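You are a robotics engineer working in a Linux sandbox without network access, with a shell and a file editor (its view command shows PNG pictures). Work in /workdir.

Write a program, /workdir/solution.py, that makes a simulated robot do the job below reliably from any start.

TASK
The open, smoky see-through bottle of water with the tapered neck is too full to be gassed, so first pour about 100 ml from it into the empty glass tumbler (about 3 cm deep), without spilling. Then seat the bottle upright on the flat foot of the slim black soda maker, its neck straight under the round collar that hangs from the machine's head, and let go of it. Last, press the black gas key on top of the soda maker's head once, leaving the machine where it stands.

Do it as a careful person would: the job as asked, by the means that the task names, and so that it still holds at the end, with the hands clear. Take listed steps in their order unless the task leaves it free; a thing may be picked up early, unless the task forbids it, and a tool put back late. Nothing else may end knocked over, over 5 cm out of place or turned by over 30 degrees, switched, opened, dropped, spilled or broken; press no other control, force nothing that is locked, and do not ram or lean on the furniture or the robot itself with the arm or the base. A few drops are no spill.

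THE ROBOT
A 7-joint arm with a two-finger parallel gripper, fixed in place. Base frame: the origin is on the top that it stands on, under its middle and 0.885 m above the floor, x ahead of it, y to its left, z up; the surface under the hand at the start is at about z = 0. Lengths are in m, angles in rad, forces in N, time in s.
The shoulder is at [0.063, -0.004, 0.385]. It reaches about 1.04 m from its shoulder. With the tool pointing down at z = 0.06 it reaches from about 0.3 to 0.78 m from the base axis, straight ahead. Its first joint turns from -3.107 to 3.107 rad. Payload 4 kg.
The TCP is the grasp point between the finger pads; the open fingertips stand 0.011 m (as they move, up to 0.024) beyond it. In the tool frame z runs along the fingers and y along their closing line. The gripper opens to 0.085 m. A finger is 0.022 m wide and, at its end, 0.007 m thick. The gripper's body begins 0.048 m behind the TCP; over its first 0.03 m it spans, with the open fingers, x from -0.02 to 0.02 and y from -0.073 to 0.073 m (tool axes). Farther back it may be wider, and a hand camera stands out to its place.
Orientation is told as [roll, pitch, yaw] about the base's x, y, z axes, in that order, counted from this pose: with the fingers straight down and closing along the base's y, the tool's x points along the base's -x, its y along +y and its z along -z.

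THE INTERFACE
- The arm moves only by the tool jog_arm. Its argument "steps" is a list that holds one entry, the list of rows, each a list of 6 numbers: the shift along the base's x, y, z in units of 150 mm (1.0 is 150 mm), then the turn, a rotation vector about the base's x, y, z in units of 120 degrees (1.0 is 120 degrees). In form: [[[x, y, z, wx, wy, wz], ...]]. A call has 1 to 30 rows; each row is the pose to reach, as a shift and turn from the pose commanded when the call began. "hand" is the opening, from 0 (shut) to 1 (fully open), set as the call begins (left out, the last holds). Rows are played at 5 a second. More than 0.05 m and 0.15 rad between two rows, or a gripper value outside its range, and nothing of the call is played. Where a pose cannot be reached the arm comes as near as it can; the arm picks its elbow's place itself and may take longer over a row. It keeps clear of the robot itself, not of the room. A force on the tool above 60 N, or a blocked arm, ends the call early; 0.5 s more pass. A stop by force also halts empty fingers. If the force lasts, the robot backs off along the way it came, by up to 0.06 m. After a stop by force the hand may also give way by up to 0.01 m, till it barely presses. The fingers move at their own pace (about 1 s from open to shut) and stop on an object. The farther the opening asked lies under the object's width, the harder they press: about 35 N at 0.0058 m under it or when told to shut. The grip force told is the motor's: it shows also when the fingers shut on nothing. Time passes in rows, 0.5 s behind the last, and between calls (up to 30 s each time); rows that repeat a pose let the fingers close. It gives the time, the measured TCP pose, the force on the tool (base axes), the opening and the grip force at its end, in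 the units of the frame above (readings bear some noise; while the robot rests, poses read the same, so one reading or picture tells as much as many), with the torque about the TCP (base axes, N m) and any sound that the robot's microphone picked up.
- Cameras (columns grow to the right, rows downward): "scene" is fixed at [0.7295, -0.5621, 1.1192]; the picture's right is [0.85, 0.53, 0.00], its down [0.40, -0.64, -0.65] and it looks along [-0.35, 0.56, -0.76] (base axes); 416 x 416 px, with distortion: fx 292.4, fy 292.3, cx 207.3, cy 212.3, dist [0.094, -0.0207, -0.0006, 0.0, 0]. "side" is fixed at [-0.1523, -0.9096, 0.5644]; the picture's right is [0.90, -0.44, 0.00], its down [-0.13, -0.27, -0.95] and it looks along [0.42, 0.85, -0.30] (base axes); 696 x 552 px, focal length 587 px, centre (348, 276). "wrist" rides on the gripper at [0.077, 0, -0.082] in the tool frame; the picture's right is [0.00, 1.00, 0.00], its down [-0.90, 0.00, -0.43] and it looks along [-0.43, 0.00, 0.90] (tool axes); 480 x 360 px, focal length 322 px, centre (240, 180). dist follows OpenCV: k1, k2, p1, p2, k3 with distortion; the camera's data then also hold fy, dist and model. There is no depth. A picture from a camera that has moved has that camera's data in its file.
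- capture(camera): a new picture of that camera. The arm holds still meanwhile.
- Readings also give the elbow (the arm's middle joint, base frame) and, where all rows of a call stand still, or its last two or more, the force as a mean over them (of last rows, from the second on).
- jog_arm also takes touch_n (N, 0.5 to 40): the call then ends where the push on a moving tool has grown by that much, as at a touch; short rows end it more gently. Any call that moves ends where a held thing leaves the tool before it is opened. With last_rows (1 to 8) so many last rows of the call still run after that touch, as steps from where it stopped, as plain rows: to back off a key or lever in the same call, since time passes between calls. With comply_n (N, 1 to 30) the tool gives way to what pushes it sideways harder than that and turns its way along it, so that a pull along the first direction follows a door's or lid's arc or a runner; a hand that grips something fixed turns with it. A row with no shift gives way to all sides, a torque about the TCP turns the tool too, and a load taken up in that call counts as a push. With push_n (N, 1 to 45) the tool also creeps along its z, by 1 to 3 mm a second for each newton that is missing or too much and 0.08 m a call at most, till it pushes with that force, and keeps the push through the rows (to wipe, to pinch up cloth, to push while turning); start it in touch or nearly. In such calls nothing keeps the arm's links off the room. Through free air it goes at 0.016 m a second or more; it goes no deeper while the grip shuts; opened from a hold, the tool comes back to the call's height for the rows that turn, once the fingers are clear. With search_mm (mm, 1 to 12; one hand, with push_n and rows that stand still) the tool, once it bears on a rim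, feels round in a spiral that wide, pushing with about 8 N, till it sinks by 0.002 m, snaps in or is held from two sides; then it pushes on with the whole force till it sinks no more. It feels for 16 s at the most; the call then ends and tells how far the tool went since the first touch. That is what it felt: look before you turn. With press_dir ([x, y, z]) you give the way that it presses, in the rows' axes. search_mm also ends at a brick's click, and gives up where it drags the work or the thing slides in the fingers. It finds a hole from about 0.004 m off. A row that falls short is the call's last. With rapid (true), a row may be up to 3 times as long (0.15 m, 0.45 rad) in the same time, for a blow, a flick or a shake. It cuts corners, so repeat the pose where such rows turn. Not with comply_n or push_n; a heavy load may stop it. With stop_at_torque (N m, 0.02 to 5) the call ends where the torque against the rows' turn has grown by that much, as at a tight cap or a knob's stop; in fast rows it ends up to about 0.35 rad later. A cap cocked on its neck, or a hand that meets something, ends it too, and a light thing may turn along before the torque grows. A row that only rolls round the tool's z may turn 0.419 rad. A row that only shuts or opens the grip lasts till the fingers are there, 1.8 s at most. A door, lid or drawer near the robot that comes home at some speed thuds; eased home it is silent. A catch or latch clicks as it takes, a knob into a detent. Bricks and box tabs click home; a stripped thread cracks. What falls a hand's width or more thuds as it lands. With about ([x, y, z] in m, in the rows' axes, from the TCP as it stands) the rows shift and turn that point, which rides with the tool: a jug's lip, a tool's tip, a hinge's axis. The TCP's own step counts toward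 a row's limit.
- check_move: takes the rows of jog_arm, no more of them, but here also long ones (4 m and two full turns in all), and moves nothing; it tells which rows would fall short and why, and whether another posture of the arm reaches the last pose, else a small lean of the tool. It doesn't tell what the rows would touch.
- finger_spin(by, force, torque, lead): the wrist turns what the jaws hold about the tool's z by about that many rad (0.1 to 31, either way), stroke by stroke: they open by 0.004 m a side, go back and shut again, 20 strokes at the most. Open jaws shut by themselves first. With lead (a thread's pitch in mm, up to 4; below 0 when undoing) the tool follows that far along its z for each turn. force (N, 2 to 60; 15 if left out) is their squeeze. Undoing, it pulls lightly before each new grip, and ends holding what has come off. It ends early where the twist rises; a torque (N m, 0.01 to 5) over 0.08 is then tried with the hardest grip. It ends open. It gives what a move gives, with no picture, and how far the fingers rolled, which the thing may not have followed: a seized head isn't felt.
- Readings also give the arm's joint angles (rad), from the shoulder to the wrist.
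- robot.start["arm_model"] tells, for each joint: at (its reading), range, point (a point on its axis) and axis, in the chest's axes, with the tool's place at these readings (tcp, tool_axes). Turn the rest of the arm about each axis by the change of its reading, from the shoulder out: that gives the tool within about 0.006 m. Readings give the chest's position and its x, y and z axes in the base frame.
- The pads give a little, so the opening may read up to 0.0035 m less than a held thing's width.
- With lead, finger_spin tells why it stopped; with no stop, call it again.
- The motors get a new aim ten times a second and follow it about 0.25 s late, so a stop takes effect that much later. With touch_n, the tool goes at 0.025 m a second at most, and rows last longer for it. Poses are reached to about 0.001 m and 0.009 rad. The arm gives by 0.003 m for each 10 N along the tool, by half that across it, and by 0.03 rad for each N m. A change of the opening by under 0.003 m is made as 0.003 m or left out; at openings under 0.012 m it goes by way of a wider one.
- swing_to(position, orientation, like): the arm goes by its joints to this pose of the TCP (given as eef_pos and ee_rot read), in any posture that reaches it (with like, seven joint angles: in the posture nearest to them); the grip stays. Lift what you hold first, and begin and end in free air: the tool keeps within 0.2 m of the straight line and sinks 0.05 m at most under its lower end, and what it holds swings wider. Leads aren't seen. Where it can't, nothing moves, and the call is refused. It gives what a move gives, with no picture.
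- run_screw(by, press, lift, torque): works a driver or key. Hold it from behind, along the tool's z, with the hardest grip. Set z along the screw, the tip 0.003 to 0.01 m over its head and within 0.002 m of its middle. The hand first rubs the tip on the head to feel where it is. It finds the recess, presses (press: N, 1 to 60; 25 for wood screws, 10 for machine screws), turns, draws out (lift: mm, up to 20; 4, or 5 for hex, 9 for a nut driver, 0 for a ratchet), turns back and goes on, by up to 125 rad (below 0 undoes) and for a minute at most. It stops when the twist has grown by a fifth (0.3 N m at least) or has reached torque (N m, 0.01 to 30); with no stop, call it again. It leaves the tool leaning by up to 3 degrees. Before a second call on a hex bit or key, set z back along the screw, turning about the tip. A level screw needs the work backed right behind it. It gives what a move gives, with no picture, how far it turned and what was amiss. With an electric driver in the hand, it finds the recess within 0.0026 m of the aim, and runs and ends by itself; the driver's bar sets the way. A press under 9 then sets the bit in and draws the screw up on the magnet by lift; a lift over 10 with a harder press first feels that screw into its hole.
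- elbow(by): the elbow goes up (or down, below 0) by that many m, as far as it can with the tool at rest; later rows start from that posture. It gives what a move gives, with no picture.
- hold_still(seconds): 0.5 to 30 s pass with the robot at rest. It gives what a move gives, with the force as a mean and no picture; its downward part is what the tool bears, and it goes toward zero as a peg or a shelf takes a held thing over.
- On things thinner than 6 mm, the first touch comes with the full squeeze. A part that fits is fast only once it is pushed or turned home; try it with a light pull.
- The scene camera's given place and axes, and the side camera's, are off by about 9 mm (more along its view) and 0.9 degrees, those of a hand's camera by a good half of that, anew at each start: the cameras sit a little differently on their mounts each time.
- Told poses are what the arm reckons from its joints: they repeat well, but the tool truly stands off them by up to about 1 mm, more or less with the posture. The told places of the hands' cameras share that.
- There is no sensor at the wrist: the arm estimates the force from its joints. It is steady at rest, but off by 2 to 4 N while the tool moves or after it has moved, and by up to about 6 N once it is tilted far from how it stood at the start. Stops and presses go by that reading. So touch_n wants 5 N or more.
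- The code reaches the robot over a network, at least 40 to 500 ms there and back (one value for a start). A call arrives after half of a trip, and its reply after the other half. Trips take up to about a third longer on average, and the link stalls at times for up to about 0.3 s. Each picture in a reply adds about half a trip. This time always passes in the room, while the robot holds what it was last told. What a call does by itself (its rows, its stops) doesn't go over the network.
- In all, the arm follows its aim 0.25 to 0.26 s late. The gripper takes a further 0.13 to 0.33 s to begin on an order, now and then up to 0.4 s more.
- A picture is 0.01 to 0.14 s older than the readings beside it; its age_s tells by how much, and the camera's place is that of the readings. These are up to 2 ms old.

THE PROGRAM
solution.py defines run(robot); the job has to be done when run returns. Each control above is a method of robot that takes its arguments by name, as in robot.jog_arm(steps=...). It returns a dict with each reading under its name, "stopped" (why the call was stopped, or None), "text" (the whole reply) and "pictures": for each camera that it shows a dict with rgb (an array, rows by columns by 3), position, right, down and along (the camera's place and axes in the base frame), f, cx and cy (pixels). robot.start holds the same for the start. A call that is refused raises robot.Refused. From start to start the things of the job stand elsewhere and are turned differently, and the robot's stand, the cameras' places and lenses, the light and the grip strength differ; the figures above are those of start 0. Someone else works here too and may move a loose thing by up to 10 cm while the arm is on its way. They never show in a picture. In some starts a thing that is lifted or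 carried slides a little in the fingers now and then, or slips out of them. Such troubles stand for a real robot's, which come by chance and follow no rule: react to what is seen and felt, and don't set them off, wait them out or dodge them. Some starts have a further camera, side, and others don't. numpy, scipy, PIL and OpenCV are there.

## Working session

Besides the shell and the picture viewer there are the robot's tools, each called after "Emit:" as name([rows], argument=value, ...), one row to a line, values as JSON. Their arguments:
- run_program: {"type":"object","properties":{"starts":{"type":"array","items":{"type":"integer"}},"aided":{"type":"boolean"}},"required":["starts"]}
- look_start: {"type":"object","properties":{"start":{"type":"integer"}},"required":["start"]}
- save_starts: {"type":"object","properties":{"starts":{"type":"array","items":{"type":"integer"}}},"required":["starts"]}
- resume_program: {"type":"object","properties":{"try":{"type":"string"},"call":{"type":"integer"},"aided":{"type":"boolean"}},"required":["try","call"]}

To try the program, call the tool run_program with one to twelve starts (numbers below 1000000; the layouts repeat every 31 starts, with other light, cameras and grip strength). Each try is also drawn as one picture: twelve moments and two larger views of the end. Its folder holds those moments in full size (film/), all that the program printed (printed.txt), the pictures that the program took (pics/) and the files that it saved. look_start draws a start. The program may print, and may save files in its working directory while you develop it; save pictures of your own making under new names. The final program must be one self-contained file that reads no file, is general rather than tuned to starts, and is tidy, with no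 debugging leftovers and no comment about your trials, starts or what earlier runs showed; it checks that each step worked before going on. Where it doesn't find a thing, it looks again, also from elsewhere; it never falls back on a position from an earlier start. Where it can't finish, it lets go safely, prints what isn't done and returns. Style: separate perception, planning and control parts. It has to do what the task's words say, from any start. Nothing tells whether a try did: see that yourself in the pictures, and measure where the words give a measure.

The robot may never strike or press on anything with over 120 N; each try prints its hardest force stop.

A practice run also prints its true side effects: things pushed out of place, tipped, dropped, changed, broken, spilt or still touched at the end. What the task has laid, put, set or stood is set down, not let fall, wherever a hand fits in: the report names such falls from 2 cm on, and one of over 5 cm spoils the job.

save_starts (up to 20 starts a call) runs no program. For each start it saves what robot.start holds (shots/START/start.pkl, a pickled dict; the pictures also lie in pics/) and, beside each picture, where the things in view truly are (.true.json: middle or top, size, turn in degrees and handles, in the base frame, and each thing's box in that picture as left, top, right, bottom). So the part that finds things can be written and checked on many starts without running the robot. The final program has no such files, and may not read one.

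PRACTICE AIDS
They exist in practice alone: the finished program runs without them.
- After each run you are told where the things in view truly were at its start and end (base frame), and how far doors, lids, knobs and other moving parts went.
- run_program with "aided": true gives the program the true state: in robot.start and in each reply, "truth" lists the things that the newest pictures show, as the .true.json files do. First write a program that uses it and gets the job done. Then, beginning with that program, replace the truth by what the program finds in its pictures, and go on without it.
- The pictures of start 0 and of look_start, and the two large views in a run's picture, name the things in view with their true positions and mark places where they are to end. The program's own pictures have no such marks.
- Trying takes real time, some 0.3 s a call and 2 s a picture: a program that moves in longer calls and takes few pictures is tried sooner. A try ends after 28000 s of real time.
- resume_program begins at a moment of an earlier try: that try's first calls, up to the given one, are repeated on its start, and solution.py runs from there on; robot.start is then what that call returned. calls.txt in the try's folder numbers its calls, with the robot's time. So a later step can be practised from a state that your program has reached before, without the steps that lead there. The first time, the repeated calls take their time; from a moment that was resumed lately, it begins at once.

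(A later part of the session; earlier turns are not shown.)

```bash
cd /workdir && cat src/d_plan.py
```

```text
# ---------------------------------------------------------------------------
# Planning
# ---------------------------------------------------------------------------

CEILING = 1.05


class Arm:
    """Kinematics, for many postures at once."""

    def __init__(self, start):
        model, chest = start["arm_model"], np.array(start["chest position"])
        self.at = np.array(model["at"])
        self.low, self.high = np.array(model["range"]).T
        self.points = np.array(model["point"]) + chest
        self.axes = unit(np.array(model["axis"]))
        self.tcp = np.array(model["tcp"]) + chest
        self.tool = turn(rotvec_of(np.array(model["tool_axes"]).T))
        self.cross = np.cross(np.eye(3), self.axes[:, None])

    def forward(self, q):
        """The TCP, the tool's axes, and a point and the direction of each joint's axis."""
        change = np.atleast_2d(q) - self.at
        count = len(change)
        rot, shift = np.tile(np.eye(3), (count, 1, 1)), np.zeros((count, 3))
        points, axes = np.empty((count, 7, 3)), np.empty((count, 7, 3))
        for i, cross in enumerate(self.cross):
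            points[:, i], axes[:, i] = rot @ self.points[i] + shift, rot @ self.axes[i]
            angle = change[:, i, None, None]
            rot = rot @ (np.eye(3) + np.sin(angle) * cross + (1 - np.cos(angle)) * (cross @ cross))
            shift = points[:, i] - rot @ self.points[i]
        return rot @ self.tcp + shift, rot @ self.tool, points, axes

    def follow(self, q, position, axes, rounds=3):
        """Reaches poses by the least joint motion, as the robot's own jog does."""
        q = np.atleast_2d(q)
        for _ in range(rounds):
            tcp, tool, points, joints = self.forward(q)
            jacobian = np.concatenate([np.cross(joints, tcp[:, None] - points), joints], 2)
            error = np.concatenate([position - tcp, rotvec_of(axes @ tool.transpose(0, 2, 1))], 1)
            gram = jacobian.transpose(0, 2, 1) @ jacobian + 1e-4 * np.eye(6)
            step = (jacobian @ np.linalg.solve(gram, error[..., None]))[..., 0]
            q = q + step * np.minimum(1.0, 0.5 / (np.abs(step).max(1, keepdims=True) + 1e-9))
        return q, np.linalg.norm(error, axis=1) < 2e-3

    def solve(self, position, axes, rng, tries):
        """Postures for each of the poses, and the number of the pose that each one reaches."""
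        which = np.repeat(np.arange(len(position)), tries)
        wrist = position[which] - 0.31 * axes[which, :, 2]
        seeds = rng.normal([0, 0.7, 0, 1.7, 0, 0, 0], [0, 0.4, 0.9, 0.3, 1.0, 0.9, 1.0], (len(which), 7))
        seeds[:, 0] = np.arctan2(wrist[:, 1], wrist[:, 0] - self.points[0, 0]) + 0.7 * seeds[:, 2]
        q, reached = self.follow(seeds, position[which], axes[which], rounds=18)
        q = wrap(q)
        good = reached & (self.room(q) > 0.12)
        return q[good], which[good]

    def room(self, q):
        """How far the joints are from their ends; the straight elbow counts as one."""
        ends = np.minimum(q - self.low, self.high - q)
        return np.minimum(ends.min(-1), q[..., 3] - 0.25)


def distance_to(solids, points):
    """Signed distance from each point to the nearest of the solids."""
    x, y, z = (points[..., i].astype(np.float32) for i in range(3))
    nearest = np.full(x.shape, 9.0, np.float32)
    for cx, cy, yaw, half_x, half_y, rounding, bottom, top in np.array(solids, np.float32).reshape(-1, 8):
        dx, dy = x - cx, y - cy
        a = np.abs(dx * np.cos(yaw) + dy * np.sin(yaw)) - half_x
        b = np.abs(dy * np.cos(yaw) - dx * np.sin(yaw)) - half_y
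        level = np.hypot(np.maximum(a, 0), np.maximum(b, 0)) + np.minimum(np.maximum(a, b), 0) - rounding
        height = np.maximum(bottom - z, z - top)
        outside = np.hypot(np.maximum(level, 0), np.maximum(height, 0))
        nearest = np.minimum(nearest, outside + np.minimum(np.maximum(level, height), 0))
    return nearest


@dataclass
class Space:
    """What a motion has to keep clear of.

    The hand is meant to come close to the `taken` solids and its load to the `served` ones;
    the `ground` solids count for the load alone.
    """
    arm: Arm
    solids: list
    opening: float = FULL_OPENING
    load: np.ndarray = field(default_factory=lambda: np.zeros((0, 4)))
    taken: list = field(default_factory=list)
    served: list = field(default_factory=list)
    ground: list = field(default_factory=list)

    def gaps(self, q):
        """The least gaps of the hand, the load and the arm's two links (0.015 m less), and the hand's height."""
        tcp, tool, points, _ = self.arm.forward(q)
        shoulder, upper_arm = points[:, 1, None], (points[:, 3] - points[:, 1])[:, None]
        fixed, gaps, heights = self.solids + STAND_SOLIDS, [], []
        for balls, solids in ((hand_balls(self.opening), self.served), (self.load, self.ground)):
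            centres = tcp[:, None] + balls[:, :3] @ tool.transpose(0, 2, 1)
            share = np.clip(((centres - shoulder) * upper_arm).sum(2) / (upper_arm ** 2).sum(2), 0, 1)
            gap = np.min([distance_to(fixed + BASE_COLUMN + solids, centres), CEILING - centres[..., 2],
                          np.linalg.norm(centres - shoulder - share[..., None] * upper_arm, axis=2) - 0.062], 0)
            gaps.append((gap - balls[:, 3]).min(1, initial=1.0))
            heights.append((centres[..., 2] - balls[:, 3]).min(1, initial=1.0))
        for a, b, balls, own in ((1, 3, UPPER_ARM, []), (3, 5, FOREARM, BASE_COLUMN)):
            share, radius = np.array(balls).T
            centres = points[:, a, None] + share[:, None] * (points[:, b] - points[:, a])[:, None]
            gap = np.minimum(distance_to(fixed + self.taken + self.served + own, centres), centres[..., 2])
            gaps.append((gap - radius).min(1) - 0.015)
        return np.array(gaps + heights[:1])

    def clearance(self, q):
        return self.gaps(q).min(0)

    def track(self, q, position, axes, least=0.008):
        """Follows paths (n, steps) from n postures. Gives the last postures and each path's risk."""
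        q, alive, worst = q.copy(), np.arange(len(q)), np.zeros((6, len(q)))
        risk = np.full(len(q), np.inf)
        least = np.minimum(least, self.gaps(q) - 0.002) if len(q) else least
        for step in range(position.shape[1]):
            if not len(alive):
                break
            before = q[alive]
            q[alive], reached = self.arm.follow(before, position[alive, step], axes[alive, step])
            gaps, room = self.gaps(q[alive]), self.arm.room(q[alive])
            now = np.vstack([np.exp(-gaps / 0.015), np.exp(-room / 0.12) * 3]) * 4
            worst[:, alive] = np.maximum(worst[:, alive], now) + now / position.shape[1]
            smooth = np.abs(q[alive] - before).max(1) < 0.45
            alive = alive[reached & smooth & (gaps > least[:, alive]).all(0) & (room > 0.1)]
        risk[alive] = worst[:, alive].sum(0)
        return q, risk


def joint_line(a, b, step=0.04):
    return np.linspace(a, b, int(np.abs(b - a).max() / step) + 2)


def line_check(space, start, goal):
    """A test for straight joint motions on the way from start to goal.

    They keep clear of the solids, and above a bottle wherever it may stand; near their ends, as far as these do.
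    """
    ends = space.gaps(np.array([start, goal])) - 0.004
    margins = np.array([0.035, 0.035, 0.025, 0.025, BOTTLE_HEIGHT + 0.015])[:, None]

    def free(a, b):
        line = joint_line(a, b)
        near_ends = [ends[:, k, None] + 0.04 * np.abs(line - end).max(1) for k, end in enumerate((start, goal))]
        return bool((space.gaps(line) > np.minimum(margins, np.minimum(*near_ends))).all())
    return free


def joint_route(space, start, goal, rng):
    """Postures that lead from start to goal by straight, free joint motions, or None."""
    free = line_check(space, start, goal)

    def grow(tree, toward, reach):
        nearest = int(np.argmin([np.linalg.norm(node - toward) for node, _ in tree]))
        way = toward - tree[nearest][0]
        node = tree[nearest][0] + way * min(1.0, reach / (np.linalg.norm(way) + 1e-9))
        if not free(tree[nearest][0], node):
            return None
        tree.append((node, nearest))
        return node

    def branch(tree):
        nodes, index = [], len(tree) - 1
        while index is not None:
            nodes.append(tree[index][0])
            index = tree[index][1]
        return nodes

    if free(start, goal):
        return [start, goal]
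    trees = [[(start, None)], [(goal, None)]]
    for round_ in range(900):
        one, other = trees[round_ % 2], trees[1 - round_ % 2]
        sample = start + rng.random() * (goal - start) + rng.normal(0, 0.25 + round_ / 500, 7)
        node = grow(one, np.clip(sample, space.arm.low + 0.4, space.arm.high - 0.15), 0.7)
        if node is not None and grow(other, node, np.inf) is not None:
            break
    else:
        return None
    route = branch(trees[0])[::-1] + branch(trees[1])[1:]
    for _ in range(80):
        dense = np.vstack([joint_line(a, b, 0.2)[:-1] for a, b in zip(route, route[1:])] + [goal])
        corners = [k for k, q in enumerate(dense) if any(np.array_equal(q, node) for node in route)]
        i, j = np.sort(rng.choice(len(dense), 2, replace=False))
        if any(i < k < j for k in corners) and free(dense[i], dense[j]):
            route = [dense[k] for k in sorted({i, j, *corners}) if not i < k < j]
    return route


def swing_stops(arm, route):
    """Cuts a route into swings so short that the robot takes each one straight."""
    def pieces(a, b):
        tcp = arm.forward(np.linspace(a, b, 9))[0]
        bow = np.linalg.norm(tcp - np.linspace(tcp[0], tcp[-1], 9), axis=1).max()
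        sag = min(tcp[0, 2], tcp[-1, 2]) - tcp[:, 2].min()
        if bow < 0.08 and sag < 0.02 and np.abs(b - a).max() < 1.6:
            return [b]
        return pieces(a, (a + b) / 2) + pieces((a + b) / 2, b)
    return [stop for a, b in zip(route, route[1:]) for stop in pieces(a, b)]


def way_up(space, q, height):
    """The posture straight above q with the TCP at that height, or as near to it as is free; None if there is none."""
    tcp, tool = (part[0] for part in space.arm.forward(q)[:2])
    lifts = (height - tcp[2]) * np.array([1.0, 0.7, 0.4])
    position = tcp + lifts[:, None, None] * np.linspace(0, 1, 8)[:, None] * UP
    tops, risks = space.track(np.tile(q, (3, 1)), position, np.tile(tool, (3, 8, 1, 1)))
    free = np.isfinite(risks) & (lifts > 0.02)
    return tops[np.argmax(free)] if free.any() else None


def camera_poses(target, azimuths, dips, distances):
    """Tool poses from which the hand's camera looks at the target."""
    azimuth, dip, distance = np.array(list(itertools.product(azimuths, dips, distances))).T
    axes = tool_axes(azimuth, dip - CAMERA_DIP)
    return target - distance[:, None] * tool_axes(azimuth, dip)[..., 2] - axes @ CAMERA_PLACE, axes


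def route_to_any(space, start, position, axes, rng, cost=0.0, margin=0.03):
    """A route to the handiest of these tool poses, and that pose's number."""
    q, which = space.arm.solve(position, axes, rng, max(6, 200 // len(position)))
    near, reached = space.arm.follow(np.tile(start, (len(position), 1)), position, axes, rounds=25)
    reached &= space.arm.room(near) > 0.12
    q, which = np.vstack([q, near[reached]]), np.r_[which, np.flatnonzero(reached)]
    if len(q):
        gap = space.clearance(q)
        price = (np.broadcast_to(cost, len(position))[which] + 0.15 * np.linalg.norm(q - start, axis=1)
                 + 0.1 * np.abs(q[:, [2, 4, 6]]).sum(1) - 10 * np.minimum(gap, 0.07)
                 - 2 * np.minimum(space.arm.room(q), 0.35))
        choice = []
        for k in np.argsort(price):
            if gap[k] > margin and len(choice) < 8 and all(np.abs(q[k] - q[other]).max() > 0.25 for other in choice):
                choice.append(k)
        straight = [k for k in choice
                    if price[k] < price[choice[0]] + 0.5 and line_check(space, start, q[k])(start, q[k])]
        for k in straight + choice[:3]:
            route = joint_route(space, start, q[k], rng)
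            if route is not None:
                return route, which[k]
    raise Trouble("no free way to that pose")


# Handling the bottle. A place is (x, y, height of its base, azimuth of the hand).

CARRY_HEIGHT = 0.015
APPROACH, APPROACH_RISE, APPROACH_PITCH = 0.11, 0.05, rad(15)
POUR_DISTANCE = 0.12
SEAT_RUN = 0.115
RELEASE_OPENING = 0.081


@dataclass(frozen=True)
class Grip:
    """A hold on the upright bottle: the TCP's height on it, the hand's pitch, and how far its axis lies ahead."""
    height: float
    pitch: float
    ahead: float

    def poses(self, places):
        azimuth = places[..., 3]
        return places[..., :3] + self.height * UP - self.ahead * heading(azimuth), tool_axes(azimuth, self.pitch)

    def approach(self, places, distances):
        """The open hand's poses so far before each place: the farther, the higher and steeper, to spare the wrist."""
        share, azimuth = np.asarray(distances) / APPROACH, places[..., 3, None]
        back = share[:, None] * (APPROACH_RISE * UP - APPROACH * heading(azimuth))
        return self.poses(places)[0][..., None, :] + back, tool_axes(azimuth, self.pitch + share * APPROACH_PITCH)

    def frame(self, tcp, tool):
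        """The middle of the held bottle's base, and its axes."""
        axes = tool @ tool_axes(0.0, self.pitch).T
        return tcp + axes @ [self.ahead, 0.0, -self.height], axes

    def place(self, tcp, tool):
        base, axes = self.frame(tcp, tool)
        return np.r_[base, np.arctan2(axes[1, 0], axes[0, 0])]

    def shifted(self, shift):
        return Grip(self.height - shift[2], np.clip(self.pitch - shift[3], rad(8), rad(30)), self.ahead + shift[0])

    def space(self, arm, scene, *served):
        """The space for the hand with the bottle in it."""
        z = np.array([0.02, 0.05, 0.08, 0.11, 0.135, 0.16, 0.185, 0.21])
        centres = np.c_[np.full(len(z), self.ahead), np.zeros(len(z)), z - self.height] @ tool_axes(0.0, self.pitch)
        return Space(arm, scene.solids_but("bottle", *served), RELEASE_OPENING,
                     np.c_[centres, bottle_radius(z) + 0.003], served=scene.solids(*served),
                     ground=[] if served else unfit_ground(scene.station))


POURING_GRIP = Grip(0.083, rad(13), 0.003)  # at the tilted bottle's centre of mass
CARRYING_GRIP = Grip(0.1, rad(18), 0.003)  # keeps the wrist above the tumbler
SEATING_GRIP = Grip(0.1, rad(18), 0.007)  # keeps the knuckles short of the canister


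def at_height(places, z):
    return places * [1, 1, 0, 1] + [0, 0, z, 0]


@dataclass
class Starts:
    """Ways to take the bottle: postures before and at the grasp, the lifted bottle's places, their risks."""
    before: np.ndarray
    holding: np.ndarray
    places: np.ndarray
    risks: np.ndarray


@dataclass
class Goals:
    """Places to carry the bottle to in a grip, and the tool's path that follows at each through its own space."""
    grip: Grip
    places: np.ndarray
    costs: np.ndarray
    position: np.ndarray
    axes: np.ndarray
    space: Space
    least: float = 0.008
    risks: np.ndarray = None

    def rated(self, rng):
        """The goals with the least risk of each one's path in any posture."""
        q, which = self.space.arm.solve(self.position[:, 0], self.axes[:, 0], rng, max(6, 600 // len(self.places)))
        free = self.space.clearance(q) > self.least
        risks = np.full(len(self.places), np.inf)
        np.minimum.at(risks, which[free], self.follow(q[free], which[free]))
        return replace(self, risks=risks)

    def follow(self, q, which):
        return self.space.track(q, self.position[which], self.axes[which], self.least)[1]


@dataclass
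class Carry:
    """The posture before the grasp (None: as the arm stands), the grip, and the places to carry the bottle through."""
    before: np.ndarray
    grip: Grip
    places: np.ndarray
    cost: float

    @property
    def span(self):
        return np.linalg.norm(np.ptp(self.places[:, :2], axis=0))


def grasp_starts(arm, scene, grip, q, rng, azimuth=None):
    """All ways to take the standing bottle; with an azimuth, only the way on from posture q."""
    anew = azimuth is None
    azimuth = np.arange(-np.pi, np.pi, rad(5)) if anew else np.array([azimuth])
    places = np.c_[np.tile(on_table(scene.bottle), (len(azimuth), 1)), azimuth]
    position, axes = grip.approach(places, np.linspace(APPROACH, 0.0, 6))
    space = Space(arm, scene.solids_but("bottle"), taken=scene.solids("bottle"))
    before, which = arm.solve(position[:, 0], axes[:, 0], rng, 24) if anew else (q[None], np.array([0]))
    if anew:
        free = space.clearance(before) > 0.012
        before, which = before[free], which[free]
    holding, risks = space.track(before, position[which], axes[which], least=0.005)
    risks += 0.15 * np.linalg.norm(before - q, axis=1)
    good = np.isfinite(risks)
    return Starts(before[good], holding[good], at_height(places[which[good]], CARRY_HEIGHT), risks[good])


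def plan_carry(space, starts, goals, rng, samples=900):
    """The least risky way from one of the starts to one of the goals, low over the table; None if there is none."""
    if not len(starts.places) or not np.isfinite(goals.risks + goals.costs).any():
        return None
    ways = goals.places - starts.places[:, None]
    ways[..., 3] = wrap(ways[..., 3])
    prior = (starts.risks[:, None] + goals.risks + goals.costs + 0.7 * np.abs(ways[..., 3])
             + 2 * np.linalg.norm(ways[..., :2], axis=2)).ravel()
    best, share = None, np.linspace(0.0, 1.0, 33)[:, None]
    for warmth in (0.5, 1.2, 3.0, 6.0):
        weight = np.exp((prior.min() - prior) / warmth)
        start, goal = np.divmod(rng.choice(len(prior), samples, p=weight / weight.sum()), len(goals.places))
        bows = rng.normal(0, [0.1, 0.1, 0.0, 0.35], (2, samples, 4)) * rng.uniform(-0.3, 1.5, (samples, 1)).clip(0)
        places = (starts.places[start, None] + share * ways[start, goal][:, None]
                  + np.sin(np.pi * share) * bows[0][:, None] + 0.3 * np.sin(2 * np.pi * share) * bows[1][:, None])
        q, costs = space.track(starts.holding[start], *goals.grip.poses(places))
        on = np.flatnonzero(np.isfinite(costs))
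        costs[on] += goals.follow(q[on], goal[on])
        costs += (starts.risks[start] + goals.costs[goal]
                  + np.linalg.norm(np.diff(places, axis=1) * [4, 4, 4, 0.8], axis=2).sum(1))
        k = int(np.argmin(costs))
        if np.isfinite(costs[k]) and (best is None or costs[k] < best.cost):
            best = Carry(starts.before[start[k]], goals.grip, places[k], costs[k])
        if best is not None and best.cost < prior.min() + 2.5 + 2 * warmth:
            break
    return best


def way_out(space, q, grip, place):
    """The open hand's poses from posture q away from the bottle; higher or cut short, if that keeps the arm clearer."""
    tcp, tool = (part[0] for part in space.arm.forward(q)[:2])
    end, end_axes = (part[0] for part in grip.approach(place, [APPROACH]))
    reach, lift = np.array(list(itertools.product((1.0, 0.5), (0.0, 0.03, 0.08)))).T
    share = reach[:, None, None] * np.linspace(0.0, 1.0, 13)[1:, None]
    position = tcp + share * (end - tcp) + lift[:, None, None] * np.minimum(4 * share, 1) * UP
    axes = turn(share.reshape(-1, 1) * rotvec_of(end_axes @ tool.T)).reshape(*position.shape, 3) @ tool
    q, gaps = np.tile(q, (len(position), 1)), np.full(len(position), 0.008)
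    for step in range(position.shape[1]):
        q, reached = space.arm.follow(q, position[:, step], axes[:, step])
        gaps = np.minimum(gaps, np.where(reached & (space.arm.room(q) > 0), space.clearance(q), -0.1))
    best = np.argmax(gaps - 0.05 * lift + 0.012 * reach)
    return position[best], axes[best]


def standing_room(scene, points):
    """The gap around the bottle if it stood at these points."""
    solids = scene.solids_but("bottle") + STAND_SOLIDS + unfit_ground(scene.station)
    return distance_to(solids, points) - BODY_RADIUS


def detours(scene, places, step=0.01):
    """How much longer than a straight line the bottle's way to each place is, through wide gaps only."""
    grid = table_grid(step, CARRY_HEIGHT)
    wide, way = standing_room(scene, grid) > 0.025, np.zeros(grid.shape[:2])
    reached = np.linalg.norm(grid[..., :2] - scene.bottle, axis=2) < 0.04
    for k in range(130):
        reached = ndimage.binary_dilation(reached, ndimage.generate_binary_structure(2, 1 + k % 2), mask=wide)
        way += step * ~reached
    columns, rows = np.rint((places[:, :2] - grid[0, 0, :2]) / step).astype(int).T
    way = ndimage.minimum_filter(way, 7)[rows, columns]
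    return np.maximum(way - np.linalg.norm(places[:, :2] - scene.bottle, axis=1), 0.0)


def stretches(places):
    """Cuts a carry so short that a bottle which slips onto the table is not dragged over before the next look."""
    steps = np.diff(places, axis=0)
    lengthwise = np.abs((steps[:, :3] * heading(places[1:, 3])).sum(1)) / 0.04
    way = np.r_[0, np.cumsum(np.maximum(lengthwise, np.linalg.norm(steps * [1, 1, 1, 0.2], axis=1) / 0.15) + 1e-6)]
    at = np.linspace(0, way[-1], 6 * int(way[-1] + 1) + 1)[1:]
    return np.column_stack([np.interp(at, way, axis) for axis in places.T]).reshape(-1, 6, 4)


def standing_goals(arm, scene, places, costs, rng):
    """Places where the bottle is set down, to be taken anew from any side."""
    leaving = CARRYING_GRIP.approach(at_height(places, 0.0), np.linspace(0.0, APPROACH, 5))
    return Goals(CARRYING_GRIP, places, costs, *leaving, Space(arm, scene.solids_but("bottle"))).rated(rng)


def retreat_goals(arm, scene, stops, rng):
    """The places that the bottle was taken from on its way here."""
    places = at_height(np.array(stops), CARRY_HEIGHT)
    away = np.linalg.norm(places[:, :2] - scene.bottle, axis=1) > 0.04
    return standing_goals(arm, scene, places, np.where(away, 0.0, np.inf), rng)


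def staging_goals(arm, scene, goals, rng, count=500):
    """Places at or near the handiest of the goals."""
    total = goals.risks + goals.costs
    weight = (1 + total - total.min()) ** -2.0
    which = rng.choice(len(total), count, p=weight / weight.sum())
    offsets = rng.normal(0, 1, (count, 2)) * rng.choice([0.0, 0.0, 0.04, 0.12, 0.25], (count, 1))
    turns = rng.uniform(-np.pi, np.pi, count) * np.sqrt(rng.random(count))
    places = goals.places[which] + np.c_[offsets, np.zeros(count), turns]
    costs = total[which] + 40 * np.linalg.norm(offsets, axis=1) + 0.5 * np.abs(turns)
    return standing_goals(arm, scene, places, costs, rng)


# Pouring.

def water_volume(level):
    z = np.linspace(BOTTLE_WALL, level, 200)
    return 1e6 * np.pi * np.mean((bottle_radius(z) - BOTTLE_WALL) ** 2) * np.ptp(z)


def kept_volume(tilt):
    """What stays in the bottle at this tilt."""
    z = np.linspace(BOTTLE_WALL, BOTTLE_HEIGHT, 400)
    radius = bottle_radius(z) - BOTTLE_WALL
    shore = np.clip((radius[-1] - (BOTTLE_HEIGHT - z) / np.tan(tilt)) / radius, -1, 1)
    return 1e6 * np.mean(radius ** 2 * (np.arccos(shore) - shore * np.sqrt(1 - shore ** 2))) * np.ptp(z)


def tilt_keeping(volume):
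    return brentq(lambda tilt: kept_volume(tilt) - np.clip(volume, 200, 640), rad(5), rad(95))


def pour_poses(grip, places, tumbler, tilts):
    """The tool's poses while the bottle tilts from its places till its lip is over the tumbler."""
    ahead, tilts = unit((on_table(tumbler) - places[:, :3]) * [1, 1, 0])[:, None], np.asarray(tilts)
    spin = turn((np.cross(UP, ahead) * tilts[:, None]).reshape(-1, 3)).reshape(len(places), -1, 3, 3)
    share = np.sin(np.pi / 2 * np.minimum(tilts / rad(55), 1.0))[:, None]
    upright_lip = places[:, None, :3] + NECK_RADIUS * ahead + BOTTLE_HEIGHT * UP
    lip = (1 - share) * upright_lip + share * (on_table(tumbler) + 0.004 * ahead)
    over_table = CARRY_HEIGHT + BOTTLE_HEIGHT * np.cos(tilts) + (BODY_RADIUS - NECK_RADIUS) * np.sin(tilts)
    lip[..., 2] = np.maximum(over_table, TUMBLER_HEIGHT + 0.022 + 0.055 * np.cos(tilts))
    tcp, tool = grip.poses(places)
    return lip + (spin @ (tcp[:, None] - upright_lip)[..., None])[..., 0], spin @ tool[:, None]


def pour_goals(arm, scene, rng):
    """Places beside the tumbler. Best is to tilt sideways, onto the lower finger, while the rim stays in view."""
    toward, side = rad(np.array(list(itertools.product(np.arange(0, 360, 6), np.arange(-75, 76, 15))))).T
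    places = np.c_[on_table(scene.tumbler, CARRY_HEIGHT) - POUR_DISTANCE * heading(toward), toward - side]
    standing = standing_room(scene, places[:, :3]) > 0.012
    places, costs = places[standing], 6 * (np.pi / 2 - np.abs(side[standing])) + 12 * detours(scene, places[standing])
    moves = (POURING_GRIP.approach(at_height(places, 0.0), APPROACH * (1 - np.abs(np.linspace(-1, 1, 7)))),
             pour_poses(POURING_GRIP, places, scene.tumbler, rad(np.arange(0, 88, 6.2))))
    return Goals(POURING_GRIP, places, costs, *(np.concatenate(parts, 1) for parts in zip(*moves)),
                 POURING_GRIP.space(arm, scene, "tumbler")).rated(rng)


# Seating the bottle and pressing the key.

def seat_places(maker, azimuth, runs):
    """Places so far short of the seat: high enough for the foot's edge, then low enough for the collar."""
    places = on_table(maker) - np.asarray(runs)[:, None] * heading(maker[2])
    places[:, 2] = FOOT_TOP + np.interp(runs, [0.05, 0.08], [0.004, 0.009])
    return np.c_[places, np.full(len(places), azimuth)]


def seat_goals(arm, scene, rng):
    """Places before the soda maker's foot, from which the hand passes best between the machine's neighbours."""
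    ways = np.array([seat_places(scene.maker, azimuth, np.linspace(SEAT_RUN, 0.0, 12))
                     for azimuth in scene.maker[2] + rad(np.arange(-4.0, 16.0, 0.5))])
    position, axes = SEATING_GRIP.poses(ways)
    balls = hand_balls(RELEASE_OPENING)
    centres = position[:, -1, None] + balls[:, :3] @ axes[:, -1].transpose(0, 2, 1)
    gaps = np.minimum((distance_to(scene.solids_but("bottle"), centres) - balls[:, 3]).min(1), 0.01)
    return Goals(SEATING_GRIP, at_height(ways[:, 0], CARRY_HEIGHT), 3000 * (gaps.max() - gaps), position, axes,
                 SEATING_GRIP.space(arm, scene, "maker"), max(gaps.max() - 0.003, -0.006)).rated(rng)


def key_poses(maker, heights):
    """Tool poses (n, heights) whose shut fingertips' lowest edge lies so high over the gas key, and their costs."""
    azimuth, pitch = np.array(list(itertools.product(maker[2] + rad(np.arange(-10, 91, 10)),
                                                     rad([30, 40, 50, 60, 70])))).T
    axes = np.repeat(tool_axes(azimuth, pitch)[:, None], len(heights), 1)
    return placed(KEY_TOP, maker) + np.asarray(heights)[:, None] * UP - axes @ SHUT_TIP, axes, np.abs(pitch - rad(55))
```

```bash
cd /workdir && cat tmp/u1.py; cat tmp/log.py; cat tmp/B.py; cat tmp/f3.py; cat tmp/f4.py; cat tmp/t3.py | head -30
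```

```text
import glob,re,numpy as np
tot=0; L=[]
for f in sorted(glob.glob('/workdir/runs/01[7-9]*/log.txt')+glob.glob('/workdir/runs/02[2-9]*/log.txt')):
    inside=False; seq=[]; tilt=''
    for line in open(f):
        if '> pour_portions' in line: inside=True; seq.append('|')
        if '> set_down' in line: inside=False
        m=re.search(r'picture wrist +soda bottle \[[^\]]*\] (\d*)',line)
        if m: tilt=m.group(1)
        if inside and '> held_level' in line: pass
        m=re.search(r'< find_held +([0-9.]+) (\S+) += \(\[(.*)\], ([-0-9.]+)\)',line)
        if inside and m:
            s=eval(m.group(3)); a=np.degrees(s[3]); t=tilt and int(tilt)>30
            if t: L.append(a)
            seq.append(('%.1f%s'%(a,'t'+tilt if t else '')) if abs(a)>2 else 't' if t else '.')
    if any(len(x)>1 for x in seq): print(f.split('/')[3],' '.join(seq))
L=np.array(L); print(len(L),np.percentile(L,[1,5,25,50,75,95,99]).round(1))


# ---- dev logging (not part of the final program)
import pickle, time, traceback, functools
_LOG = open("log.txt", "w")
_DATA = []
_STATE = dict(depth=0, clock=0.0, truth=None)
np.set_printoptions(precision=4, suppress=True, linewidth=200)


def _log(*a):
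    print("%6.1f" % _STATE["clock"], "  " * _STATE["depth"], *a, file=_LOG, flush=True)


def _short(v):
    if isinstance(v, np.ndarray):
        return str(np.round(v, 4).tolist()) if v.size <= 7 else f"<{v.shape}>"
    if isinstance(v, (tuple, list)):
        return "(" + ", ".join(_short(x) for x in v[:4]) + ")"
    if isinstance(v, Grip):
        return "Grip(%.4f %.1f %.4f)" % (v.height, np.degrees(v.pitch), v.ahead)
    if isinstance(v, Goals):
        return "Goals(%d, %.1f)" % (len(v.places), (v.risks + v.costs).min())
    if isinstance(v, Carry):
        return f"Carry({'here ' if v.before is None else ''}{_short(v.places[0])}->{_short(v.places[-1])} cost {v.cost:.1f})"
    if isinstance(v, (float, np.floating)):
        return "%.4f" % v
    if callable(v):
        return getattr(v, "__name__", "?")
    if isinstance(v, (View, Job, Looker, Driver, Space, Scene)):
        return ""
    return str(v)[:80]


def _wrap(owner, name, enter=True):
    f = owner[name] if isinstance(owner, dict) else getattr(owner, name)

    @functools.wraps(f)
    def g(*a, **k):
        args = " ".join(_short(x) for x in a if not isinstance(x, list)) + " " + " ".join(f"{n}={_short(x)}" for n, x in k.items())
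        if enter:
            _log(">", name, args)
        _STATE["depth"] += 1
        t = time.process_time()
        try:
            r = f(*a, **k)
        except Exception as e:
            _STATE["depth"] -= 1
            _log("!", name, type(e).__name__, e)
            if not isinstance(e, Trouble):
                _log(traceback.format_exc())
            raise
        _STATE["depth"] -= 1
        if r is not None or not enter:
            _log("<", name, "" if enter else args, "=", _short(r), "cpu %.1f" % (time.process_time() - t))
        return r
    if isinstance(owner, dict):
        owner[name] = g
    else:
        setattr(owner, name, g)


for _c in (Job, Handler, Looker):
    for _n, _f in list(vars(_c).items()):
        if callable(_f) and not _n.startswith("__") and _n not in ("view", "held_view", "move", "move_checked", "standing_place", "check_tumbler", "forget_water"):
            _wrap(_c, _n, _n not in ("plan", "held_shift", "held_level", "check_grip", "locate_bottle", "locate_tumbler", "maker_in_place", "confirm_tumbler"))
for _n in ("find_station", "water_level", "search_near", "fit_outline", "bottle_candidates", "tumbler_candidates", "calibrate_mount", "find_standing", "find_held", "rim_missing", "rim_shows"):
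    _wrap(globals(), _n, False)


def _truth(reply):
    t = reply.get("truth")
    if not t:
        return None
    return t


_call0, _picture0 = Driver._call, Driver.picture


def _call(self, control, **arguments):
    stop = _call0(self, control, **arguments)
    r = self.reading
    _STATE["clock"] = r["clock"]
    _STATE["calls"] = _STATE.get("calls", 0) + 1
    opts = {k: v for k, v in arguments.items() if k not in ("steps", "position", "orientation", "like")}
    _log(". #%d" % _STATE["calls"], "swing" if "like" in arguments else "rows %d" % len(arguments["steps"][0]) if "steps" in arguments else "", opts or "",
         "tcp", _short(self.tcp), "F", np.round(r["contact_force"], 1).tolist(), "op %.4f" % r["opening"], "STOP " + str(stop)[:90] if stop else "",
         "gf %.0f" % r["grip_force"], "HEARD " + str(r.get("heard")) if r.get("heard") else "")
    _DATA.append(("call", _STATE["calls"], {k: v for k, v in r.items() if k != "pictures"}))
    return stop


def _picture(self, camera="wrist"):
    reply = self.robot.capture(camera=camera)
    _STATE["calls"] = _STATE.get("calls", 0) + 1
    pic = reply["pictures"][camera]
    truth = reply.get("truth")
    _DATA.append(("pic", _STATE["calls"], dict(pic=pic, tcp=self.tcp, axes=self.axes, truth=truth, camera=camera, grip=getattr(_STATE.get("job"), "grip", None).__dict__ if getattr(_STATE.get("job"), "grip", None) else None)))
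    note = ""
    if truth:
        for t in (truth if isinstance(truth, list) else []):
            if t.get("name") in ("soda bottle", "tumbler"):
                note += f" {t['name']} {t.get('centre')} {t.get('tilt') or ''}"
    _log(". #%d picture" % _STATE["calls"], camera, note)
    return pic


Driver._call, Driver.picture = _call, _picture
_init0 = Job.__init__


def _init(self, robot):
    _init0(self, robot)
    _STATE["job"] = self


Job.__init__ = _init
_run0 = run


def run(robot):
    try:
        _run0(robot)
    except Exception:
        _log(traceback.format_exc())
        print(traceback.format_exc()[-400:])
    finally:
        job = _STATE.get("job")
        _log("scene", job.scene)
        pickle.dump((robot.start, _DATA, job.looker.mount, dict(vars(job.scene))), open("data.pkl", "wb"))
"""brief summary of runs: events and perception errors against the truth"""
exec(open('/workdir/tmp/r0.py').read())
import re,os
for pat in sys.argv[1:]:
  for d in sorted(glob.glob('/workdir/runs/'+pat)):
    name=os.path.basename(d); R=Run(name); L=open(d+'/log.txt').read().split('\n')
    print('==',name,open(d+'/printed.txt').read().strip()[:300],'end %s'%L[-2][:7])
    n=None; errs=[]; lv=[]; grasps=0; minsc=[]; est=None; swings=0; hl=[]; HL=[]
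    for line in L:
        m=re.search(r'#(\d+) picture',line)
        if m: n=int(m.group(1))
        swings+=' swing ' in line
        m=re.search(r'< (search_near bottle_outline|find_standing).*= \(\[ *([-0-9.]+), ([-0-9.]+)\], ([-0-9.]+)\)',line)
        if m: est=np.array([float(m.group(2)),float(m.group(3))]); how=m.group(1)[0]+m.group(4)[:4]
        m=re.search(r'< find_standing.*= \[ *([-0-9.]+), ([-0-9.]+)\]',line)
        if m: est=np.array([float(m.group(1)),float(m.group(2))]); how='fs'
        if '< locate_bottle' in line:
            T=R.truth(n).get('soda bottle')
            if 'False' in line: print('  ',line[:7],'#%d bottle NOT located'%n,how,T and T['centre'])
            elif T:
                e=np.linalg.norm(est-T['centre'][:2])*1000; errs.append(e)
                if e>3.2: print('  ',line[:7],'#%d bottle err %.1f'%(n,e),how)
        m=re.search(r'< water_level .*= ([0-9.]+)',line)
        if m and 'sides' in line: hl.append(float(m.group(1)))
        elif m and (not lv or abs(lv[-1]-float(m.group(1)))>0.004): lv.append(float(m.group(1)))
        elif m: lv[-1]=float(m.group(1))
        if '< held_level' in line and 'None' in line: print(line)
        if '> pour_portions' in line and hl: HL.append(hl); hl=[]
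        m=re.search(r'< find_held +([0-9.]+) (\S+) += \(\[(.*)\], ([-0-9.]+)\)',line)
        if m:
            s=np.array(eval(m.group(3))); minsc.append(float(m.group(4))); p=R.pics[n]; g=Grip(**p['grip']); T=R.truth(n).get('soda bottle'); note=''
            if T:
                base,axes=g.frame(p['tcp'],p['axes']); ax=turn([-s[4],s[3],0]); c=s[:3]+g.height*(UP-ax[:,2])+0.111*ax[:,2]
                e=(c-(np.array(T['centre'])-base)@axes)*1000; dt=np.degrees(np.arccos(min(1,(axes@ax[:,2])[2])))-T['tilt']
                if np.abs(e).max()>3 or abs(dt)>3: note='ERR %s %.0fdeg'%(np.round(e,1),dt)
            if note or (np.abs(s[[0,2,3]])>[0.0025,0.0025,0.052]).any(): print('  ',line[:7],'#%d shift'%n,np.round(s[[0,2]]*1000,1),'%.1fdeg'%np.degrees(s[3]),m.group(4)[:4],note)
        grasps+='> grasp' in line
        if re.search(r'! (check_grip|grasp|look_at|_search|survey|move|tilt|line_up|find_maker)|rim_missing.*True|rim_shows.*False|maker_in_place.*False|locate_tumbler.*False|Traceback',line) or ('STOP' in line and "'touch_n': 6.0" not in line) or ('HEARD' in line and 'touch_n\': 26' not in line): print('  ',re.sub(' +',' ',line)[:190])
        if '> survey' in line and float(line[:7])>1: print('  ',line[:7],'survey again')
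    T={}
    for k in sorted(R.pics):
        t=R.truth(k).get('tumbler')
        if t and 'tumbler' in T and t['centre']!=T['tumbler']['centre']: print('   #%d tumbler moved'%k,T['tumbler']['centre'],t['centre'])
        T.update(R.truth(k))
    fin=''
    if 'soda maker stand' in T: fin='seat off %.1f maker err %.1f'%(1000*np.linalg.norm(np.subtract(T['soda bottle']['centre'][:2],T['soda maker stand']['top'][:2])),1000*np.linalg.norm(R.scene.maker[:2]-T['soda maker stand']['top'][:2]))
    print('   levels',lv,'poured',[round(water_volume(lv[0])-water_volume(l)) for l in lv[1:]],'in hand',[[round((h[0]-x)*4072) for x in h[1:]] for h in HL+[hl]],'grasps',grasps,'swings',swings,'bottle err max %.1f'%max(errs or [0]),'held min %.2f'%min(minsc or [0]),fin)
"""plain runs NAME:x,y (true tumbler): tumbler after the last pour with rings at z = 10/40/50 mm, and the last seated view"""
exec(open('/workdir/tmp/f1.py').read())
ims=[]
for arg in sys.argv[1:]:
    name,xy=arg.split(':'); c=np.array([*eval(xy),0.046]); P=pics_of(name); C=calls_of(name)
    caps=[n for n,_,k in C if k=='capture']; ids=[n for n in P if n][:len(caps)]; holds=[n for n,_,k in C if k=='hold_still']
    mount=calibrate_mount([P[n] for n in ids[:6]]); best=None
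    for cn,n in zip(caps,ids):
        if cn<holds[-1]: continue
        v=View(P[n]).set_mount(mount); place,share=fit_outline([v],tumbler_outline,c[:2],line=True,reaches=(5,3,2))
        ring=circle_outline(c[None,:2],v.eye,0.037,0.04,np.arange(0,360,15))[0][0]; sh=v.shows(ring).mean()
        bright=sample(v.grey,v.project(ring)).mean()/np.percentile(v.grey,85)
        s=2*sh+share*0.5+min(bright,0.8)*2-np.linalg.norm(v.eye-c)
        if best is None or s>best[0]: best=(s,n,place if share>0.6 and np.linalg.norm(place-c[:2])<0.005 else c[:2],v)
    _,n,place,v=best; c=np.r_[place,0.04]; uv=v.project(c); half=int(0.068*322/np.linalg.norm(v.eye-c)); k=180/half
    im=np.clip(255*(P[n]['rgb']/255.)**0.6,0,255).astype(np.uint8)[...,::-1]
    M=np.array([[k,0,180-k*uv[0]],[0,k,180-k*uv[1]]]); im=cv2.warpAffine(im,M,(360,360),flags=cv2.INTER_CUBIC)
    for z,col in ((0.03,(0,0,255)),(0.04,(0,255,0)),(0.05,(255,0,0))):
        for q in v.project(circle_outline(c[None,:2],v.eye,0.036,z,np.r_[-75:76:15,135:226:15])[0][0]): cv2.circle(im,tuple(np.int32(np.rint(M@np.r_[q,1]))),1,col,-1)
    last=np.clip(255*(P[ids[-1]]['rgb']/255.)**0.55,0,255).astype(np.uint8)[:,60:420,::-1].copy()
    ims+=[label(im,f'{name} {n}'),label(last,f'{len(holds)} portions')]
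    print(name,'portions',len(holds),repr(open(f'/workdir/runs/{name}/printed.txt').read()))
montage(ims,4)
"""plain runs: how the bottle lay in the fingers in each held picture (against the meant grip)"""
exec(open('/workdir/tmp/f1.py').read())
CAM=turn([0.0,-CAMERA_DIP,0.0])@turn([0.0,0.0,np.pi/2])
for name in sys.argv[1:]:
    P=pics_of(name); C=calls_of(name); caps=[(n,t) for n,t,k in C if k=='capture']; ids=[n for n in P if n][:len(caps)]
    mount=calibrate_mount([P[n] for n in ids[:6]]); out=[]; grip=None
    for (cn,t),n in zip(caps,ids):
        v=View(P[n],False); tool=v.told_axes@CAM.T; tcp=v.told_eye-tool@CAMERA_PLACE; v.set_mount(mount)
        pitch=np.degrees(-np.arcsin(tool[2,2])); upright=abs(tool[2,1])<0.03
        held=v.grey[20:200,190:290].mean()<0.75*np.percentile(v.grey,95) and tcp[2]<0.2 and (not upright or pitch<21 or grip is not None and abs(pitch-27)>0.6 and abs(pitch-21.9)>0.6 and pitch<27.5 and abs(pitch-26.9)>0.6 and abs(pitch-28)>0.3)
        if not held:
            if grip is not None: out.append('|')
            grip=None; continue
        if grip is None: grip=POURING_GRIP if pitch<15.5 else CARRYING_GRIP
        s,sc=find_held(v.relative_to(*grip.frame(tcp,tool)),grip.height,None)
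        out.append('%d%s:%.0f/%.0f'%(n,'' if upright else 't',s[2]*1000,np.degrees(s[3]))+('?' if sc<0.45 else '') if max(abs(s[2])/0.003,abs(s[3])/0.06)>1 or sc<0.45 else '.')
    print(name,' '.join(out),flush=True)
"""upright views at the pouring place (the last before each tilt), logged and plain runs"""
exec(open('/workdir/tmp/f1.py').read())
CAM=turn([0.0,-CAMERA_DIP,0.0])@turn([0.0,0.0,np.pi/2]); out=[]
for f in sorted(glob.glob('/workdir/tmp/tt/*.pkl')):
    o=pickle.load(open(f,'rb')); V=o['views']
    for i,v in enumerate(V[:-1]):
        if v['axes'][2,2]>0.99 and V[i+1]['axes'][2,2]<0.8 and V[i+1]['n']<v['n']+4:
            out.append(dict(name=o['name'],n=v['n'],pic=v['pic'],mount=o['mount'],base=v['base'],axes=v['axes'],tumbler=o['tumbler'],there=True))
PL={'025_start26':(0.054,0.366),'025_start27':(0.274,-0.302),'025_start28':(0.007,0.354),'025_start29':(0.245,0.141),'025_start30':(0.341,-0.321),'026_start1001':(0.181,0.257),'026_start2002':(0.247,0.175),'026_start3003':(0.274,-0.302),'026_start4004':(0.272,0.287),'026_start5005':(0.205,0.187),'026_start6006':(0.191,-0.171),'026_start7007':(0.215,-0.351),
'027_start642041':(0.215,-0.318),'027_start268772':(0.36,-0.029),'027_start762789':(0.14,0.276),'027_start373492':(0.218,-0.239),'027_start817042':(0.029,0.267),'027_start710651':(0.206,0.255),'027_start864102':(0.02,0.372),'027_start760874':(0.24,0.266),'027_start671626':(0.34,-0.012),'027_start547720':(0.192,0.194)}
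for name,tum in PL.items():
    P=pics_of(name); ids=[n for n in P if n]; mount=calibrate_mount([P[n] for n in ids[:6]]); F=[]
    for n in ids:
        v=View(P[n],False); tool=v.told_axes@CAM.T; F.append(POURING_GRIP.frame(v.told_eye-tool@CAMERA_PLACE,tool))
    for i,n in enumerate(ids[:-1]):
        if F[i][1][2,2]>0.99 and 0.45<F[i+1][1][2,2]<0.7 and F[i][0][2]<0.03 and F[i+1][0][2]<0.1:
            out.append(dict(name=name,n=n,pic=P[n],mount=mount,base=F[i][0],axes=F[i][1],tumbler=np.array(tum),there=True))
print(len(out)); pickle.dump(out,open('/workdir/tmp/rims.pkl','wb'))
```

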